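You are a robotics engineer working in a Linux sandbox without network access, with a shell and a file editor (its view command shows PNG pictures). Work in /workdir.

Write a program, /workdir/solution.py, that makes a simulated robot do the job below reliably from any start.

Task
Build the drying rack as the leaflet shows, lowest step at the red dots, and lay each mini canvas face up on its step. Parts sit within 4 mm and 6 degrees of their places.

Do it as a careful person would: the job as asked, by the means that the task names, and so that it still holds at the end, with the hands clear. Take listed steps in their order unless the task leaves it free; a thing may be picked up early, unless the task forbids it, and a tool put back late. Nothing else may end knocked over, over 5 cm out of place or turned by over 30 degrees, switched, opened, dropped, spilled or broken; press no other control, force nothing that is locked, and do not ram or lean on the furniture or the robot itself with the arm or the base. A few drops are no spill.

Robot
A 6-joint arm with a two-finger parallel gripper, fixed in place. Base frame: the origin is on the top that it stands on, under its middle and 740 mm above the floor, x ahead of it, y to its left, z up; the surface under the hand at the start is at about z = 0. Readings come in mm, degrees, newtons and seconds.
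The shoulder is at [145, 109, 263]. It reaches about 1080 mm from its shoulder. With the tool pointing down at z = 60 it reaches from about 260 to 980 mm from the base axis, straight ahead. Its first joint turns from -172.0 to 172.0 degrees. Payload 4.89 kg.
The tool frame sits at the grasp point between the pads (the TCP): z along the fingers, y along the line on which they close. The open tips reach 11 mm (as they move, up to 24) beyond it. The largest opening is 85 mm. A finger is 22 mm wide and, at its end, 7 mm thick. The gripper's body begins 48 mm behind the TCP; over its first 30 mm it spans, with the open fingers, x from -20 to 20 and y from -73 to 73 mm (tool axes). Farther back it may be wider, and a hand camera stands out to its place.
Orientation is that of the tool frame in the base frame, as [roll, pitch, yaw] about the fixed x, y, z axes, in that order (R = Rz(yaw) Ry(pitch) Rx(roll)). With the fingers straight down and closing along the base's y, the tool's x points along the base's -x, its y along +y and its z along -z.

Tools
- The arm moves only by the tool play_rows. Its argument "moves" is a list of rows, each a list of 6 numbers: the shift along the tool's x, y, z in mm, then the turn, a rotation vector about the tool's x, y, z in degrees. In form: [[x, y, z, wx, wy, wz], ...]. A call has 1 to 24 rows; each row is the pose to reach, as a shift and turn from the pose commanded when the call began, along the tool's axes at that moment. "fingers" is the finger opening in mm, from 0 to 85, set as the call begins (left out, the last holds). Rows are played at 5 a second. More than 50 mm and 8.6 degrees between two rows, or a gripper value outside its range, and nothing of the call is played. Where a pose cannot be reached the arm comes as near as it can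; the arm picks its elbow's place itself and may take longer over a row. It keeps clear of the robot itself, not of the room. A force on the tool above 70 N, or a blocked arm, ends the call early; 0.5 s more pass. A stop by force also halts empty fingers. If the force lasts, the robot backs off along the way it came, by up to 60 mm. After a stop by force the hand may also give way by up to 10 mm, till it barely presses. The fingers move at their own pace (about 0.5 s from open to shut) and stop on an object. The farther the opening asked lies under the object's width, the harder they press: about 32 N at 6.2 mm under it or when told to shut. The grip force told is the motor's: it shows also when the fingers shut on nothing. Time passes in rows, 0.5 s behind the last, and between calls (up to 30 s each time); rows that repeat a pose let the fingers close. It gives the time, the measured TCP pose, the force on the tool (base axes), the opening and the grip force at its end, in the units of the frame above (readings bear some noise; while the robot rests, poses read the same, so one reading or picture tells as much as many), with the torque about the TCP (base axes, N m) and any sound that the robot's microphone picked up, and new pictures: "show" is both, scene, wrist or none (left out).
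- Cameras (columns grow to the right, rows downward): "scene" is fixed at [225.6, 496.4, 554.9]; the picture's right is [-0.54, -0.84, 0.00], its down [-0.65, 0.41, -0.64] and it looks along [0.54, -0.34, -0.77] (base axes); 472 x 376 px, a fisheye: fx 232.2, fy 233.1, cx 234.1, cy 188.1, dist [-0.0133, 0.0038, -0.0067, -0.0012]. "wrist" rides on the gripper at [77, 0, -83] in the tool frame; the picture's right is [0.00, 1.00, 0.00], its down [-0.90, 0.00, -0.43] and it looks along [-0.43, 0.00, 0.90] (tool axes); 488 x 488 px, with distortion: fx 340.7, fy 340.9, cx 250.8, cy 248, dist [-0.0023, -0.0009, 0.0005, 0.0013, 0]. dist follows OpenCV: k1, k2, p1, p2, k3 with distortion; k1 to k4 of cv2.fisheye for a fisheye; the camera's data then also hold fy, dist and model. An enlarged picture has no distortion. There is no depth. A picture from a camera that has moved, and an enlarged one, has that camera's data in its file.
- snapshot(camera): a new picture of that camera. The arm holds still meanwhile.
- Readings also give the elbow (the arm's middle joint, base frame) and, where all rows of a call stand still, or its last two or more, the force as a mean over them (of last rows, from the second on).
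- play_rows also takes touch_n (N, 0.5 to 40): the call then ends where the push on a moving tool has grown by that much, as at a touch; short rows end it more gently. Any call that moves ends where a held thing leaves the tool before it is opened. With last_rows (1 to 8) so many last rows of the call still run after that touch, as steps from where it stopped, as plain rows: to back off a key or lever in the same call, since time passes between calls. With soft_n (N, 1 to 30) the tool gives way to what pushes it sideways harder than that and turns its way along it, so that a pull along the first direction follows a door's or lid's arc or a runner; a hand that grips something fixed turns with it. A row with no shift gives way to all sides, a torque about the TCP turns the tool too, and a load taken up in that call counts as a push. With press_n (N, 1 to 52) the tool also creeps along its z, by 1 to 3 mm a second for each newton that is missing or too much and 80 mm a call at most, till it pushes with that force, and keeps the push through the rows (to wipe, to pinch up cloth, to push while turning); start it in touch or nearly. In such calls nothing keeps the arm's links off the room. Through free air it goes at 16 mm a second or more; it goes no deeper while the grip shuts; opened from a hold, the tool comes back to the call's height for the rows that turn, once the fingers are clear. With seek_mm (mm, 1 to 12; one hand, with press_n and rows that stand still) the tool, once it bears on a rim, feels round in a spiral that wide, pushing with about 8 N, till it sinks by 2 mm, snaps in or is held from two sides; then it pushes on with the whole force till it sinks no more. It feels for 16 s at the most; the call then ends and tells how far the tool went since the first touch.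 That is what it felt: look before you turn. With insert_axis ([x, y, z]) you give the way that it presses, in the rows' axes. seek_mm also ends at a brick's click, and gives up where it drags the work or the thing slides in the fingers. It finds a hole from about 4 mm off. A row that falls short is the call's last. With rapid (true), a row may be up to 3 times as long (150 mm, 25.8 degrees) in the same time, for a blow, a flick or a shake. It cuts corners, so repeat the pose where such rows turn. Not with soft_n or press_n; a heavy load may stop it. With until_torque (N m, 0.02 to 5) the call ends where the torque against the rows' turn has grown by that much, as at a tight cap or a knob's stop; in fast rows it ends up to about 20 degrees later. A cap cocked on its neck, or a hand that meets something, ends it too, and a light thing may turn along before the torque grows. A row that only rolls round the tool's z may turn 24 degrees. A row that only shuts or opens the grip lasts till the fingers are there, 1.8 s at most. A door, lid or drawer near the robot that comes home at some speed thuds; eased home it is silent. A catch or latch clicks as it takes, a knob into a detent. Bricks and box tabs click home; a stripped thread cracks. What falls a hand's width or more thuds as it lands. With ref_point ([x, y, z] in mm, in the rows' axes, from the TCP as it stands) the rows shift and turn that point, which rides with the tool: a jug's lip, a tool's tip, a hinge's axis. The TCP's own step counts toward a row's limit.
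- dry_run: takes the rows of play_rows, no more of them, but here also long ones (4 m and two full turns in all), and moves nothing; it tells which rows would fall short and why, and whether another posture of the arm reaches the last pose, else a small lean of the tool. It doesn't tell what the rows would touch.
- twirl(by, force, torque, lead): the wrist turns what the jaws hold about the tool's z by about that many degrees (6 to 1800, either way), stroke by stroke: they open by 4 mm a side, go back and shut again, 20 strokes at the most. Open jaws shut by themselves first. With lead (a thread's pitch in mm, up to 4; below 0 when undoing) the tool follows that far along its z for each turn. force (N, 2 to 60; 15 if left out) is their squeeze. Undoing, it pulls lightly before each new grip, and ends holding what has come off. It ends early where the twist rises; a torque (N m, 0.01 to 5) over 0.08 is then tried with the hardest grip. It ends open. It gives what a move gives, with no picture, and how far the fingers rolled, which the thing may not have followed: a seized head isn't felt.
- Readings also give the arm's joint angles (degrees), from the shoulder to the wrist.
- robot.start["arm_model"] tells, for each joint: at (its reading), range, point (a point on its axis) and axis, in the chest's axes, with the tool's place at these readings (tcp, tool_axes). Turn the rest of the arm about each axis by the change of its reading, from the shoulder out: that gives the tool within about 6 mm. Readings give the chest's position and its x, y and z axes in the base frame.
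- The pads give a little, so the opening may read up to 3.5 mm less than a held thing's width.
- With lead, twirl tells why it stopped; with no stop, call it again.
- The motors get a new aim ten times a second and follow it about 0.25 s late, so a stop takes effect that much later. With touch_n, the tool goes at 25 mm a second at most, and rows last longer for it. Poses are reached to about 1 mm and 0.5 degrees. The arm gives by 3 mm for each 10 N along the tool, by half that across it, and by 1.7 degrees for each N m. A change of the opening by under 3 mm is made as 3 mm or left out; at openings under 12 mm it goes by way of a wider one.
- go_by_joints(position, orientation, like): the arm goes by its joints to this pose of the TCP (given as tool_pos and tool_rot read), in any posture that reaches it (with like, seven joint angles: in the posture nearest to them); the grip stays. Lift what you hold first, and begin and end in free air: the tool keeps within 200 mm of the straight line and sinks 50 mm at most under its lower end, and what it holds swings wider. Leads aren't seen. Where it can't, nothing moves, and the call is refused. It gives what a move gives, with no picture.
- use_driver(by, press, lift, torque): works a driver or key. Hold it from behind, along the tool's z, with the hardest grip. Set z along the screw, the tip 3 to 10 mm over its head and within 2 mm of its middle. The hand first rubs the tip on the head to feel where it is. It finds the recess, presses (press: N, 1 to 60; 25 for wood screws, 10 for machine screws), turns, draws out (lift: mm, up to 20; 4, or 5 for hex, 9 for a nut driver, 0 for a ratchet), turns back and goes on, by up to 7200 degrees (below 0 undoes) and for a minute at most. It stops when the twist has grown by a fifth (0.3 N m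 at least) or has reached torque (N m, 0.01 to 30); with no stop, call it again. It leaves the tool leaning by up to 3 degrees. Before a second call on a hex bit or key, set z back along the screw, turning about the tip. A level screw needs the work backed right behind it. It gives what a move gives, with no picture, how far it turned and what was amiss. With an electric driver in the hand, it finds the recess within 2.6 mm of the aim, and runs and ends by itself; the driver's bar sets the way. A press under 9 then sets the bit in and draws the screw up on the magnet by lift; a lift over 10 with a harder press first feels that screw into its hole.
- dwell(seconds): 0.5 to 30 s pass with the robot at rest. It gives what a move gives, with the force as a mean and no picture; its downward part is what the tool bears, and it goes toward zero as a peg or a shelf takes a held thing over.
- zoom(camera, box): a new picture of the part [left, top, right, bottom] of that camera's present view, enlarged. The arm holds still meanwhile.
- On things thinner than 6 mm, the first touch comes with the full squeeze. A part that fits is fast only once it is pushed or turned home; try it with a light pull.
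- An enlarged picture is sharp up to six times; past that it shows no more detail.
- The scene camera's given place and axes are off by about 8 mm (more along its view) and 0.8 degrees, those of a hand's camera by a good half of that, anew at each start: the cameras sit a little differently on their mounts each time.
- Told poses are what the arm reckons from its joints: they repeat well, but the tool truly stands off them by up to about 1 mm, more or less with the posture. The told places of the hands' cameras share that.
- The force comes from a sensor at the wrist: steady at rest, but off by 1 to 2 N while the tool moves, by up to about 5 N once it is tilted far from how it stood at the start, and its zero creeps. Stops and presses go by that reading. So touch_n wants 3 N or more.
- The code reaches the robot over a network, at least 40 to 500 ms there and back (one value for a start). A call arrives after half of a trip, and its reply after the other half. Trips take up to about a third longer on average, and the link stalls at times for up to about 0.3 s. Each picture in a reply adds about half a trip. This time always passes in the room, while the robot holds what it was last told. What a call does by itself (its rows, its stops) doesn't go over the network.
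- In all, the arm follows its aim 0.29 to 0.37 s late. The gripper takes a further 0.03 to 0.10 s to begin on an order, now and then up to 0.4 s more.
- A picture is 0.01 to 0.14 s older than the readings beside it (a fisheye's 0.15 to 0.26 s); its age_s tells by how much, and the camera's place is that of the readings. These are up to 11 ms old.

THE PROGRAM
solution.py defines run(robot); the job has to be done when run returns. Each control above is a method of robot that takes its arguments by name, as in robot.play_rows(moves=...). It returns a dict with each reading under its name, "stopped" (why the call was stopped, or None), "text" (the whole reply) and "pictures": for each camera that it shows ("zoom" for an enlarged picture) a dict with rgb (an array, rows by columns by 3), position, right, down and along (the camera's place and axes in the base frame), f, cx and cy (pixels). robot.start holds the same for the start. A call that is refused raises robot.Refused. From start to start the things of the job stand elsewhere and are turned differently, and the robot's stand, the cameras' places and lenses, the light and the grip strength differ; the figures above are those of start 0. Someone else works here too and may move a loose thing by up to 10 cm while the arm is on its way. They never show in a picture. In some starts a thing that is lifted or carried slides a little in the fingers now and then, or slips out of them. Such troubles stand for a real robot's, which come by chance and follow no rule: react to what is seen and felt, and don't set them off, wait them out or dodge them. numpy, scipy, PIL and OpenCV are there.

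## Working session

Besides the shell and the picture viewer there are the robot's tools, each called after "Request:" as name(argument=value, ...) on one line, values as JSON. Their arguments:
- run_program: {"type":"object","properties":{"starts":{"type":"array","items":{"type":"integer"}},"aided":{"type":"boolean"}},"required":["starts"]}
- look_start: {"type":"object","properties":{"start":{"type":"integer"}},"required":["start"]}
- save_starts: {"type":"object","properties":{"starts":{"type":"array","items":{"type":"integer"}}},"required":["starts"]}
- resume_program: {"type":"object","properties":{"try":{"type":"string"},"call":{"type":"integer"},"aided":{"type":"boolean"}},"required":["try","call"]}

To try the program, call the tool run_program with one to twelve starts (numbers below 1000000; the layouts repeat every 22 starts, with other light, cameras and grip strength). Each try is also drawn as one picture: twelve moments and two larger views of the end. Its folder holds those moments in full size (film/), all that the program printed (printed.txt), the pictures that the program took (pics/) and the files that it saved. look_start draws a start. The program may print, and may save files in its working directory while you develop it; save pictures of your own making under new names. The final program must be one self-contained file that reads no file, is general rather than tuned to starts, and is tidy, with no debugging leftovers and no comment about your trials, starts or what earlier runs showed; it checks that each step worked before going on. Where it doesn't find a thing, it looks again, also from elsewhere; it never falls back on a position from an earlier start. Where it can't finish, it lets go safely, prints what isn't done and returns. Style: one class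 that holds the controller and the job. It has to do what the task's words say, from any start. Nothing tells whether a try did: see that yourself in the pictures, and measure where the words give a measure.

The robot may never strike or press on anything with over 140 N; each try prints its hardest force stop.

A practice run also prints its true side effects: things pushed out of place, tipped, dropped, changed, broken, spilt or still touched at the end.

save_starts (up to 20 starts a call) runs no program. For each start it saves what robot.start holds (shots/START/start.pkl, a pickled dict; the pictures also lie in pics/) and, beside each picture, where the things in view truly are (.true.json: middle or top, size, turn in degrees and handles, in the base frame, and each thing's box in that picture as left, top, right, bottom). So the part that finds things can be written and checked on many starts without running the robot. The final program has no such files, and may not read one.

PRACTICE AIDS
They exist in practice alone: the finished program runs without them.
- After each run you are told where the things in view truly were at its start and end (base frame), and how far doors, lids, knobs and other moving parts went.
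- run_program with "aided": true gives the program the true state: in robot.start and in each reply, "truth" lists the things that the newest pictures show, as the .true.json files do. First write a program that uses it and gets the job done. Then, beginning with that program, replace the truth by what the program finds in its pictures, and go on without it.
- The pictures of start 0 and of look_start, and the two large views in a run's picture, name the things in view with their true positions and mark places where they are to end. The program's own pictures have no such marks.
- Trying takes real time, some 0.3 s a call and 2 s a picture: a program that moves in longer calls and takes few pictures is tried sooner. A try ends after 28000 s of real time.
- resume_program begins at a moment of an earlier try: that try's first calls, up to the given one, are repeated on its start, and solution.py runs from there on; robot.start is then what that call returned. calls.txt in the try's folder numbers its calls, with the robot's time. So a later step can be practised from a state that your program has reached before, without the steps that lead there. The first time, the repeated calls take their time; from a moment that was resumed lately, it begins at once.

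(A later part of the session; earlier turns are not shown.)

View /workdir/runs/039_start54/film.png

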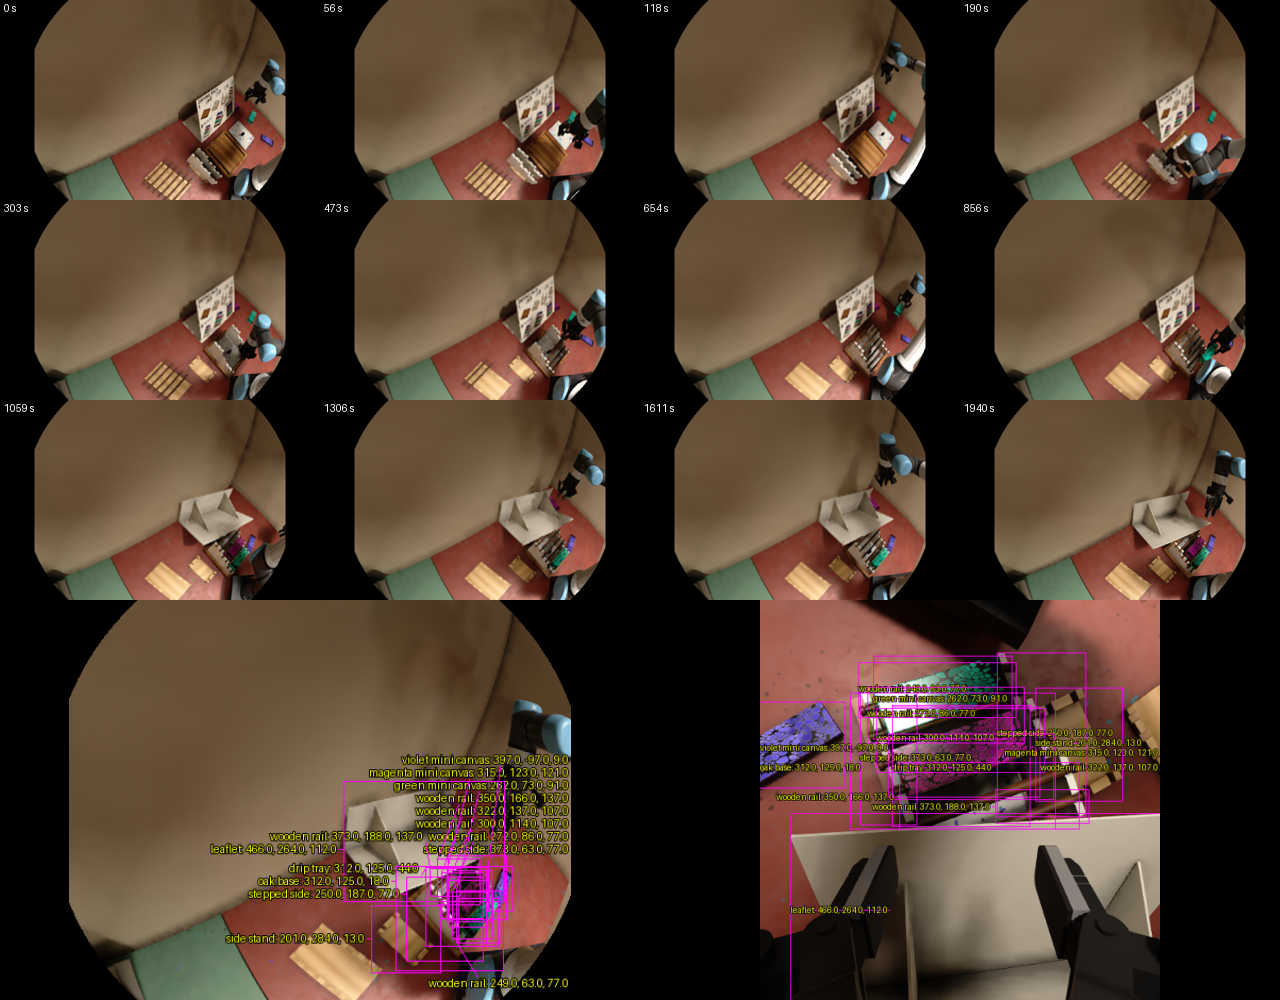

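```bash
cd /workdir; ls; ls dev; wc -l dev/p*.py
```

```text
dev
dev_v1
mont.py
pics
runs
shots
solution.py
start0
tab.py
aided1.py
ba.py
build.sh
cal
cal0.npy
cases.pkl
collect.py
collect_full.py
data.py
ed.py
events.py
hooks.py
lib.py
lib2.py
meas.py
mk.py
p1_geom.py
p2_parts.py
p3_vision.py
p4_search.py
p5_job.py
reach.py
rep.py
showlog.py
slips.py
t_along.py
t_cal.py
t_cal2.py
t_close.py
t_cls.py
t_col.py
t_dims.py
t_hand.py
t_haul.py
t_leaf.py
t_leaf2.py
t_ov.py
t_search.py
t_stop.py
  211 dev/p1_geom.py
  228 dev/p2_parts.py
  195 dev/p3_vision.py
  237 dev/p4_search.py
  775 dev/p5_job.py
 1646 total
```

```bash
cd /workdir; cat dev/p1_geom.py dev/p2_parts.py
```

```text
"""Builds the drying rack from the leaflet and lays the three mini canvases on it.

Poses are 4x4 matrices in the robot's base frame, in millimetres; angles are in degrees.
The rack's frame lies on the table under the middle of the oak base, with x pointing away
from the red dots and y to the left.
"""
from contextlib import suppress
from itertools import islice, product
from operator import itemgetter
from types import SimpleNamespace

import cv2
import numpy as np
from numpy.linalg import inv, norm
from scipy.ndimage import gaussian_filter1d
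from scipy.optimize import least_squares
from scipy.spatial.transform import Rotation


# ---------------------------------------------------------------- rigid motions

def shift(x=0.0, y=0.0, z=0.0):
    pose = np.eye(4)
    pose[:3, 3] = x, y, z
    return pose


def twist(steps):
    """Poses from rows of a shift and a rotation vector."""
    steps = np.asarray(steps, float)
    poses = np.zeros(steps.shape[:-1] + (4, 4))
    poses[..., :3, :3] = Rotation.from_rotvec(steps[..., 3:], degrees=True).as_matrix()
    poses[..., :3, 3] = steps[..., :3]
    poses[..., 3, 3] = 1
    return poses


def untwist(poses):
    turns = Rotation.from_matrix(poses[..., :3, :3]).as_rotvec(degrees=True)
    return np.concatenate([poses[..., :3, 3], turns], -1)


def turn(axis, degrees):
    return twist(np.eye(6)[3 + "xyz".index(axis)] * degrees)


def apply(poses, points):
    return np.asarray(points, float) @ np.swapaxes(poses[..., :3, :3], -1, -2) + poses[..., None, :3, 3]


def unit(vectors):
    return vectors / np.maximum(norm(vectors, axis=-1, keepdims=True), 1e-9)


def dot(a, b):
    return (a * b).sum(-1)


def apart(a, b):
    """Distance and angle between two poses."""
    step = untwist(inv(a) @ b)
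    return norm(step[:3]), norm(step[3:])


def heading(pose):
    return np.degrees(np.arctan2(pose[1, 0], pose[0, 0]))


def eased(rows):
    """Fractions of a move that starts and ends gently, in a little more than so many rows."""
    count = int(np.ceil(rows)) + 2
    sizes = np.minimum(np.minimum(np.arange(1, count + 1), np.arange(count, 0, -1)), 2.5)
    return np.cumsum(sizes) / sizes.sum()


def line(start, end, step=34.0):
    move = untwist(inv(start) @ end)
    return start @ twist(np.outer(eased(max(norm(move[:3]) / step, norm(move[3:]) / 6)), move))


def to_segment(points, a, b):
    along = np.clip(dot(points - a, b - a) / np.maximum(dot(b - a, b - a), 1e-9), 0, 1)
    return norm(points - a - along[..., None] * (b - a), axis=-1)


def to_box(points, box):
    """Signed distance to a box given as x0, x1, y0, y1, z0, z1."""
    out = np.maximum(np.subtract(box[0::2], points), np.subtract(points, box[1::2]))
    return norm(np.maximum(out, 0), axis=-1) + np.minimum(out.max(-1), 0)


def to_things(points, things):
    """Signed distance to the nearest of some things."""
    distance = np.full(points.shape[:-1], np.inf)
    for thing in things:
        local = apply(inv(thing.pose), points)
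        distance = np.min([distance, *(to_box(local, box) for box in thing.kind.bulk)], 0)
    return distance


# ---------------------------------------------------------------- the arm and its hand

DOWN = np.diag([-1.0, 1.0, -1.0, 1.0])
UP = np.array([0.0, 0.0, 1.0])
UPPER_ARM, FOREARM, SHOULDER_OFFSET, WRIST_OFFSET, WRIST_LINK, TOOL_LENGTH = 425, 392, 138, 134, 100, 242
POLE, LEAST_PAN = np.array([-70.0, -157.0]), -110
PLINTH, PLATE = (-130, 150, -200, 131, 0, 100), (-130, 151, -216, 131, 68, 98)


def tip_reach(gap):
    """How far the finger tips stand beyond the TCP at this opening."""
    return np.sqrt(57 ** 2 - (gap / 2 - 5.5) ** 2) - 33


def hand_spheres(gap, closed):
    """Centres (tool frame) and radii of spheres that cover the hand as it shuts from one opening to another."""
    half, tip = gap / 2, tip_reach(closed)
    spheres = [(80, 0, -96, 36), (52, 0, -125, 25)]
    spheres += [(0, 0, z, radius) for z, radius in ((-118, 44), (-150, 48), (-195, 52), (-242, 68))]
    for x, side in product((-1, 0, 1), (-1, 1)):
        spheres += [(10 * x, side * (half + y), tip - back, 1) for y, back in product((1, 6.5), (1, 10, 20))]
        spheres += [(6 * x, side * (half + 9), tip - 28, 6), (6 * x, side * (half + 16), tip - 47, 11),
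                    (6 * x, side * max(half + 21, 52), -62, 13)]
        spheres += [(12 * x, side * y, z, 9) for y, z in product((0, 16, 32), (-57, -74))]
    spheres = np.array(spheres, float)
    return spheres[:, :3], spheres[:, 3]


def posture(poses, hub, load=()):
    """For tool poses: the margin of the arm and of held points to the robot itself and to the
    joints' ends, and points along the forearm and the wrist."""
    x, y, z = (poses[..., :3, k] for k in range(3))
    wrist = poses[..., :3, 3] - TOOL_LENGTH * z - hub
    radius = np.hypot(wrist[..., 0], wrist[..., 1])
    pan = np.arctan2(wrist[..., 1], wrist[..., 0]) - np.arcsin(WRIST_OFFSET / np.maximum(radius, WRIST_OFFSET))
    out = np.stack([np.cos(pan), np.sin(pan), 0 * pan], -1)
    left = np.cross(UP, out)
    link = unit(np.cross(z, left))
    inner = wrist - WRIST_LINK * link
    span = np.hypot(dot(inner, out), inner[..., 2]) + 1e-6
    lift = np.arctan2(dot(inner, out), inner[..., 2]) - np.arccos(
        np.clip((UPPER_ARM ** 2 + span ** 2 - FOREARM ** 2) / (2 * UPPER_ARM * span), -1, 1))
    roll = np.degrees(np.arctan2(dot(y, link), -dot(x, link)))
    shoulder = hub + SHOULDER_OFFSET * left
    rise = UPPER_ARM * (np.sin(lift)[..., None] * out + np.cos(lift)[..., None] * UP)
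    inner, elbow = hub + inner, hub + rise
    forearm_end = inner - WRIST_OFFSET * left
    margins = [to_segment(inner, shoulder, shoulder + rise) - 138, UPPER_ARM + FOREARM - 12 - span,
               radius - WRIST_OFFSET - 20, 4 * (175 - abs(roll)), 400 * (0.98 - abs(dot(z, left))),
               6 * (np.degrees(pan) - LEAST_PAN)]
    for a, b, size in ((shoulder, shoulder + rise, 85), (shoulder + rise, elbow, 75), (elbow, forearm_end, 72)):
        margins.append(to_segment(POLE, a[..., :2], b[..., :2]) - size)
    margins += [to_box(point, PLATE) - 70 for point in (inner, forearm_end)]
    points = apply(poses, [(77, 0, -95), (0, 40, -60), (0, -40, -60), (0, 0, -150), (0, 0, -240), (0, 0, 0), *load])
    sizes = np.array([111, 120, 120, 155, 155, 100] + [92] * len(load))
    for a, b in ((shoulder, shoulder + rise), (hub, shoulder), (hub, hub * [1, 1, 0.4])):
        margins.append((to_segment(points, a[..., None, :], b[..., None, :]) - sizes).min(-1))
    margins.append((to_box(points[..., :6, :], PLINTH) - (sizes[:6] - 70)).min(-1))
    links = [inner, (inner + forearm_end) / 2] + [forearm_end + share * (elbow - forearm_end) for share in (0, 0.2, 0.4, 0.6)]
    return np.min(margins, 0), np.stack(links, -2)


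def about_hub(pose, hub):
    """Azimuth, radius and height of a pose about the first joint's axis."""
    x, y = pose[:2, 3] - hub[:2]
    return np.array([np.degrees(np.arctan2(y, x)), np.hypot(x, y), pose[2, 3]])


def moved_to(poses, places, hub):
    """The poses, unturned, at other azimuths, radii and heights."""
    azimuth, radius, height = np.moveaxis(places, -1, 0)
    poses = np.array(poses)
    poses[..., :3, 3] = np.stack([hub[0] + radius * np.cos(np.radians(azimuth)),
                                  hub[1] + radius * np.sin(np.radians(azimuth)), height], -1)
    return poses


def sweep(start, end, hub, long_way=False):
    """Poses that swing the tool round the first joint; what it holds level at both ends stays level."""
    _, _, z, w = Rotation.from_matrix(end[:3, :3] @ start[:3, :3].T).as_quat(canonical=True)
    yaw = 2 * np.degrees(np.arctan2(z, w))
    yaw -= 360 * np.sign(yaw) * long_way
    tilt = untwist(inv(turn("z", yaw) @ start) @ end) * [0, 0, 0, 1, 1, 1]
    first, last = about_hub(start, hub), about_hub(end, hub)
    length = np.hypot(np.radians(last[0] - first[0]) * max(first[1], last[1]), norm((last - first)[1:]))
    rows = max(length / 30, (abs(yaw) + norm(tilt)) / 6)
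    if rows < 1e-3:
        return end[None]
    shares = eased(rows)[:, None]
    turned = twist(shares * [0, 0, 0, 0, 0, yaw]) @ start @ twist(shares * tilt)
    return moved_to(turned, first + shares * (last - first), hub)


def bent(path, shortfall, random):
    """A path with the same ends, bent bit by bit so as to lessen the shortfall of room along it."""
    halves = path[:-1] @ twist(untwist(inv(path[:-1]) @ path[1:]) / 2)
    path = np.insert(path, np.arange(1, len(path)), halves, 0)
    rows, lack, failures = np.arange(len(path)), shortfall(path), 0
    for _ in range(500):
        if lack.max() < 0.5 or failures > 80:
            break
        middle = random.choice(rows, p=lack / lack.sum())
        bump = np.clip(1 - abs(rows - middle) / random.uniform(4, 24), 0, np.minimum(rows, rows[::-1]) / 4)
        trial = path @ twist(np.outer(bump, random.normal(0, (14, 14, 14, 2, 2, 2))))
        steps = untwist(inv(trial[:-1]) @ trial[1:])
        failures += 1
        if norm(steps[:, :3], axis=1).max() < 36 and norm(steps[:, 3:], axis=1).max() < 7:
            trial_lack = shortfall(trial)
            if norm(trial_lack) < norm(lack):
                path, lack, failures = trial, trial_lack, 0
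    return path


# ---------------------------------------------------------------- the parts
# Each kind of thing has edges to fit, boxes that hide what lies behind them, a bulk that must not be
# hit, colour marks to search for, and the colours that it shows, that of its underside last.
# A part that is carried also has:
#   grips    the ways to hold it
#   twins    cost and pose of the equally good ways to lie in its place; gauge: the points by which that is judged
#   flips    cost and pose of the ways to lie with the same outline; tells: the marks that tell them apart
#   rests    poses in which it can be set down on the table for a new grip
#   heights  where its origin may be while it waits; play: how far it may be off once placed
#   hover, lift, entry  how far above it the hand looks, how far it is raised, where the slow descent begins
#   slides   how far it can slide across and along the fingers; slack: how much of that does no harm
#   drop     how far above its place it may be let go

BASE_TOP, GROOVE_FLOOR, GROOVE_OFFSET, NOTCH_OFFSET = 29, 13, 88, 16
STEPS = ((-72, 68), (0, 98), (72, 128))
RAIL_RINGS = ((81, 5.85), (82, 3.9), (94, 3.9), (95, 5.85), (99, 5.85), (100, 4.7))


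def pieces(corners, length=12.0, closed=True):
    """A chain of corners cut into short straight pieces."""
    corners = np.array(corners, float)
    cut = []
    for a, b in list(zip(corners, np.roll(corners, -1, 0)))[:None if closed else -1]:
        stops = np.linspace(a, b, int(np.ceil(norm(b - a) / length)) + 1)
        cut += zip(stops, stops[1:])
    return cut


def rectangle(x, y, z, length):
    return pieces([(-x, -y, z), (x, -y, z), (x, y, z), (-x, y, z)], length)


def border(x, y, z):
    return np.mean(rectangle(x, y, z, 20), 1)


def patch(xs, ys, z):
    return np.array(list(product(xs, ys, [z])), float)


def spaced(end, count):
    return np.linspace(-end, end, count)


def grip(cost, frame, lean, gaps, overlap, skew=0):
    """A grip with the pads at a frame's origin and the tips by the overlap beyond; the gaps are those of the
    open and of the shut fingers. A skewed grip turns the part as it shuts."""
    tool = turn("y", lean) @ DOWN @ shift(z=overlap - tip_reach(gaps[1]))
    return SimpleNamespace(cost=cost, gaps=gaps, hold=frame @ tool, take=frame @ turn("z", skew) @ tool)


def dip(lean):
    """How far a leaning finger's corner hangs under the middle of its tip."""
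    return 11 * abs(np.sin(np.radians(lean)))


def low_grip(cost, frame, lean, gaps, depth, skew=0):
    """A grip in which the fingers' lowest corners reach a depth under a frame's origin."""
    return grip(cost, frame @ shift(z=dip(lean) - depth * (1 - np.cos(np.radians(lean)))), lean, gaps, depth, skew)


def fixed_edges(edges):
    edges = np.array(edges, float)
    return lambda _eye: edges


def base_edges():
    """The base's outline with the mouths of its grooves and the tops of its rims."""
    edges = [rectangle(125, 110, BASE_TOP, 16)]
    for sign in (-1, 1):
        edges += [np.add(rectangle(110.4, 7, BASE_TOP, 20), (0, sign * GROOVE_OFFSET, 0)),
                  np.add(rectangle(6, 74, 35, 20), (sign * 109, 0, 0))]
    return np.concatenate(edges)


def tray_edges():
    knob = [(10 * np.cos(a), 10 * np.sin(a), 30) for a in np.arange(14) * np.pi / 7]
    edges = 2 * pieces(knob)
    for sign, z in product((-1, 1), (0, 8.5)):
        edges += pieces([(-92, 75.8 * sign, z), (92, 75.8 * sign, z)], 16, False)
        edges += pieces([(99.8 * sign, -68, z), (99.8 * sign, 68, z)], 16, False)
    return edges


def side_edges():
    notch = [(-6.1, 0), (-4.6, 1.5), (-4.6, 8), (4.6, 8), (4.6, 1.5), (6.1, 0)]
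    step = [(-36, 0), *((end * NOTCH_OFFSET + x, depth) for end in (-1, 1) for x, depth in notch), (36, 0)]
    top = [(middle + x, height - depth) for middle, height in STEPS for x, depth in step]
    edges = [((x, -4.5, z), (x, 4.5, z)) for x, z in top]
    for y in (-4.5, 4.5):
        outline = pieces([(x, y, z) for x, z in [(-108, 0), *top, (108, 0)]], 16)
        edges += [(a, b) for a, b in outline if norm(b - a) > 6]
    return edges


def rail_edges(eye):
    """Outlines and shoulders of a rail, which depend on where it is seen from."""
    x, radius, share = np.moveaxis(RAIL_PIECES, -1, 0)
    angle = np.arctan2(eye[2], eye[1]) + share * np.arccos(radius / max(norm(eye[1:]), 7))
    return np.stack([x, radius * np.cos(angle), radius * np.sin(angle)], -1)


def rail_pieces():
    """A rail's edges as place along it, radius, and share of the way from its near side to its outline."""
    edges = []
    for end, share in product((-1, 1), (-1, 1)):
        outline = [(end * x, radius, share) for x, radius in ((0, 5.85), (72, 5.85), *RAIL_RINGS)]
        edges += pieces(outline[:2], 12, False) + pieces(outline[1:], 3.1, False)
        edges += [((end * x, radius, 0), (end * x, radius, 0.6 * share)) for x, radius in RAIL_RINGS]
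    return np.array(edges, float)


RAIL_PIECES = rail_pieces()

BASE = SimpleNamespace(
    shows=("walnut",),
    edges=fixed_edges(base_edges()),
    boxes=[(-125, 125, -110, 110, 0, BASE_TOP)],
    bulk=[(-125, 125, -110, 110, 0, BASE_TOP), (-115, -103, -74, 74, 0, 35), (103, 115, -74, 74, 0, 35)],
    marks=[(0.6, "wood", patch(spaced(90, 5), spaced(70, 4), 29)), (0.4, "wood", border(119, 104, 29)),
           (-0.6, "wood", border(137, 122, 29)), (0.2, "walnut", patch(spaced(90, 6), (-88, 88), 29)),
           (-0.2, "walnut", patch(spaced(90, 6), (-72, 72), 29)), (0.3, "red", patch([-109], (-12, 0, 12), 35))])
BASE_OUTLINE = SimpleNamespace(edges=fixed_edges(rectangle(125, 110, BASE_TOP, 16)), boxes=BASE.boxes)

MAST = (-104, -60, -189, -145, 98, 1500)
STAND = SimpleNamespace(shows=("white", "violet"), boxes=[PLATE], bulk=[PLATE, MAST])

LEAFLET_SHEET = shift(-51) @ turn("y", 29.6)
LEAFLET = SimpleNamespace(
    shows=("white", "walnut", "green", "magenta", "violet"),
    edges=fixed_edges(pieces([(0, -210, 0), (0, 210, 0), (0, 210, 305), (0, -210, 305)], 20)),
    boxes=[(0, 4, -211, 211, 0, 307)],
    bulk=[(-4, 8, -216, 216, 0, 312)],
    marks=[(weight, "white", patch([0.568 * z - 51], ys, z)) for z in (90, 10, 170, 255)
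           for weight, ys in ((0.25, spaced(203, 12)), (-0.15, (-226, -218, 218, 226)))]
    + [(-0.3, "white", patch([-60], spaced(190, 12), 0))])

TRAY_OVER = shift(z=8.5) @ turn("x", 180)
TRAY = SimpleNamespace(
    name="tray", shows=("white",), hover=30, lift=45, slack=8, entry=12, drop=2, heights=(0,),
    play=(12, 12, 0, 0, 0, 6), slides=(10, 20),
    edges=fixed_edges(tray_edges()),
    boxes=[(-100, 100, -76, 76, 0, 8.5), (-7, 7, -7, 7, 0, 30)],
    bulk=[(-100, 100, -76, 76, 0, 3), (-10, 10, -10, 10, 0, 30)],
    marks=[(0.2, "black", patch(spaced(4, 2), spaced(4, 2), 20)), (0.4, "white", patch(spaced(75, 6), spaced(50, 4), 5)),
           (0.4, "white", border(95, 71, 5)), (-0.7, "white", border(107, 83, 5))],
    grips=[grip(abs(lean) + 10 * (spin % 180 > 0), shift(z=19 + dip(lean) / 3) @ turn("z", spin), lean, (42, 22), 11)
           for lean in (0, 10, -10, 17, -17, 24, -24, 32, -32) for spin in range(0, 360, 45)],
    twins=[(0, turn("z", spin)) for spin in (0, 180)], gauge=patch((-60, 60), [0], 0),
    rests=[np.eye(4)], flips=[(0, turn("z", spin) @ over) for spin in (0, 180) for over in (np.eye(4), TRAY_OVER)], tells=[])

SIDE = SimpleNamespace(
    name="side", shows=("white",), hover=50, lift=50, slack=10, entry=22, drop=13, heights=(8,),
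    play=(8, 1.5, 9, 3, 5, 0.5), slides=(10, 26),
    edges=fixed_edges(side_edges()),
    boxes=[(x - 36, 108, -4.5, 4.5, 0, z - 8) for x, z in STEPS]
    + [(x + a, x + b, -4.5, 4.5, 0, z - 0.6) for x, z in STEPS for a, b in ((-36, -21), (-11, 11), (21, 36))],
    bulk=[(x - 36, x + 36, -4.5, 4.5, 0, z) for x, z in STEPS],
    marks=[(weight, "bright", patch(x + np.array([-31, -26, -6, 0, 6, 26, 31]), ys, z))
           for x, z in (STEPS[1], STEPS[0], STEPS[2]) for weight, ys in ((1 / 3, [0]), (-0.25, (-11, 11)))]
    + [(-0.1, "bright", patch((1.6 * x, 1.66 * x), [0], z)) for x, z in STEPS[::2]],
    grips=[grip(abs(lean) + abs(x - 12) + (z - 77) + spin / 30, shift(x, 0, z) @ turn("z", spin), lean, (22, 9), 19)
           for lean in (0, 6, -6, 12, -12, 18, -18, 25, -25) for x in (10, 3, -4) for z in (77, 87) for spin in (0, 180)]
    + [low_grip(250 + abs(abs(lean) - 40) + 20 * (lean < 0),
                shift(72, 0, 112) @ turn("x", face) @ turn("z", spin), lean, (85, 72), 3.5)
       for face, spin, lean in product((90, -90), (90, -90), (0, 15, -15, 30, -30, 40, -40, 50, -50, 60))],
    twins=[(0, np.eye(4))], gauge=patch((-60, 60), [0], 0),
    rests=[shift(z=4.5) @ turn("x", face) @ shift(z=-60) for face in (90, -90)],
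    flips=[(0, np.eye(4))], tells=[])

RAIL = SimpleNamespace(
    name="rail", shows=("walnut",), hover=19, lift=35, slack=4, entry=13, drop=1.5, heights=(14, 6),
    play=(24, 8, 8, 0, 5, 4), slides=(24, 6),
    edges=rail_edges,
    boxes=[(-100, 100, -3.5, 3.5, -3.5, 3.5)],
    bulk=[(-100, 100, -5.9, 5.9, -5.9, 5.9)],
    marks=[(0.6, "walnut", patch(spaced(76, 12), (-2, 2), 0)), (-0.6, "walnut", patch(spaced(76, 12), (-12, 12), 0)),
           (0.4, "wood", patch((-96, -88, -78, 78, 88, 96), [0], 0)),
           (-0.4, "wood", np.vstack([patch((-107, 107), spaced(3, 3), 0), patch((-90, 90), (-12, 12), 0)]))],
    grips=[grip(3 * abs(lean) + abs(x + 12) + 2 * abs(roll),
                turn("z", spin) @ turn("x", roll) @ shift(x, 0, dip(lean) / 2), lean, (25, 11.7), 4.5)
           for lean in (0, 15, -15) for x in (-12, -34, 30) for roll in (0, 20, -20) for spin in (0, 180)],
    twins=[(abs(roll), turn("z", spin) @ turn("x", roll))
           for roll in (0, 10, -10, 18, -18, 25, -25, 30, -30, 36, -36) for spin in (0, 180)],
    gauge=patch((-60, 60), [0], 0), rests=[shift(z=6)], tells=[],
    flips=[(0, turn("z", spin) @ turn("x", roll)) for spin in (0, 180) for roll in range(0, 360, 4)])


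def canvas(colour):
    """A mini canvas; its dark end lies along x."""
    return SimpleNamespace(
        name=f"{colour} canvas", shows=(colour, "white"), hover=25, lift=35, slack=6, entry=10, drop=4,
        heights=(8.5,), play=(12, 10, 0, 0, 0, 6), slides=(10, 20),
        edges=fixed_edges(rectangle(75.85, 25.35, 7.2, 13) + rectangle(76, 25.4, -8.2, 18)
                          + [((x, y, -8.5), (x, y, 8.5)) for x, y in product((-76, 76), (-25.5, 25.5))]),
        boxes=[(-76, 76, -25.5, 25.5, -8.5, 7.4)],
        bulk=[(-76, 76, -25.5, 25.5, -8.5, 8.5)],
        marks=[(1.0, colour, patch(np.linspace(-70, 45, 9), spaced(19, 3), 8.5)), (-0.8, colour, border(81, 32, 8.5)),
               (0.15, "black", patch((68, 72), spaced(19, 3), 8.5))],
        grips=[low_grip(abs(lean) + abs(x) * 0.6, shift(x) @ turn("z", spin), lean, (61, 50.8), 6.5)
               for lean in (0, 12, -12, 20, -20, 26, -26, 33, 40, 48, 56, 64) for x in spaced(60, 9) for spin in (0, 180)]
        + [low_grip(cost + abs(x) / 3, turn("x", roll) @ turn("z", spin) @ shift(x), lean, gaps, depth)
           for cost, rolls, gaps, depth in ((80, [180], (61, 50.8), 6.5), (160, (0, 180), (61, 50.8), 0),
                                            (80, (90, -90), (28, 17), 0), (120, (90, -90), (28, 17), -12))
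           for roll, spin, x, lean in product(rolls, (0, 180), (-55, -30, 0, 30, 55), (0, 20, -20, 35, 48))]
        + [low_grip(200 + lean + abs(skew), turn("z", spin) @ shift(58), lean, (85, 50.8), 6.5, skew)
           for spin, lean, skew in product((0, 180), (30, 46, 52, 58), (15, -15, 26, -26, 34, -34))],
        twins=[(0, np.eye(4))], gauge=patch((-60, 60), [0], 8),
        rests=[shift(z=8.5), shift(z=76) @ turn("y", 90), shift(z=76) @ turn("y", -90)],
        flips=[(0, np.eye(4)), (0.1, turn("z", 180)), (0.1, turn("x", 180)), (0.1, turn("y", 180))],
        tells=[(1, colour, patch(spaced(45, 7), spaced(12, 3), 8.6)), (-1, colour, patch(spaced(45, 7), spaced(12, 3), -8.6))]
        + [(-end, colour, patch(end * np.array([64, 68, 72]), spaced(19, 5), 8.6)) for end in (-1, 1)])


CANVASES = [canvas(colour) for colour in ("green", "magenta", "violet")]
PARTS = (SIDE, RAIL, TRAY, *CANVASES)


def leaflet_steps():
    """The leaflet's steps in order: a kind of part, its place in the rack's frame, and the steps that cover it."""
    rails = [(RAIL, shift(x + end * NOTCH_OFFSET, 0, GROOVE_FLOOR + z - 4) @ turn("z", 90), [9 + k])
             for k, (x, z) in enumerate(STEPS) for end in (-1, 1)]
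    sides = [(SIDE, shift(0, end * GROOVE_OFFSET, GROOVE_FLOOR), range(3, 9)) for end in (-1, 1)]
    canvases = [(kind, shift(x, 0, GROOVE_FLOOR + z + 10.4) @ turn("z", 90), []) for kind, (x, z) in zip(CANVASES, STEPS)]
    return [SimpleNamespace(kind=kind, place=place, covers=covers, thing=None, home=None, tries=0)
            for kind, place, covers in [(TRAY, shift(z=BASE_TOP), range(3, 9)), *sides, *rails, *canvases]]
```

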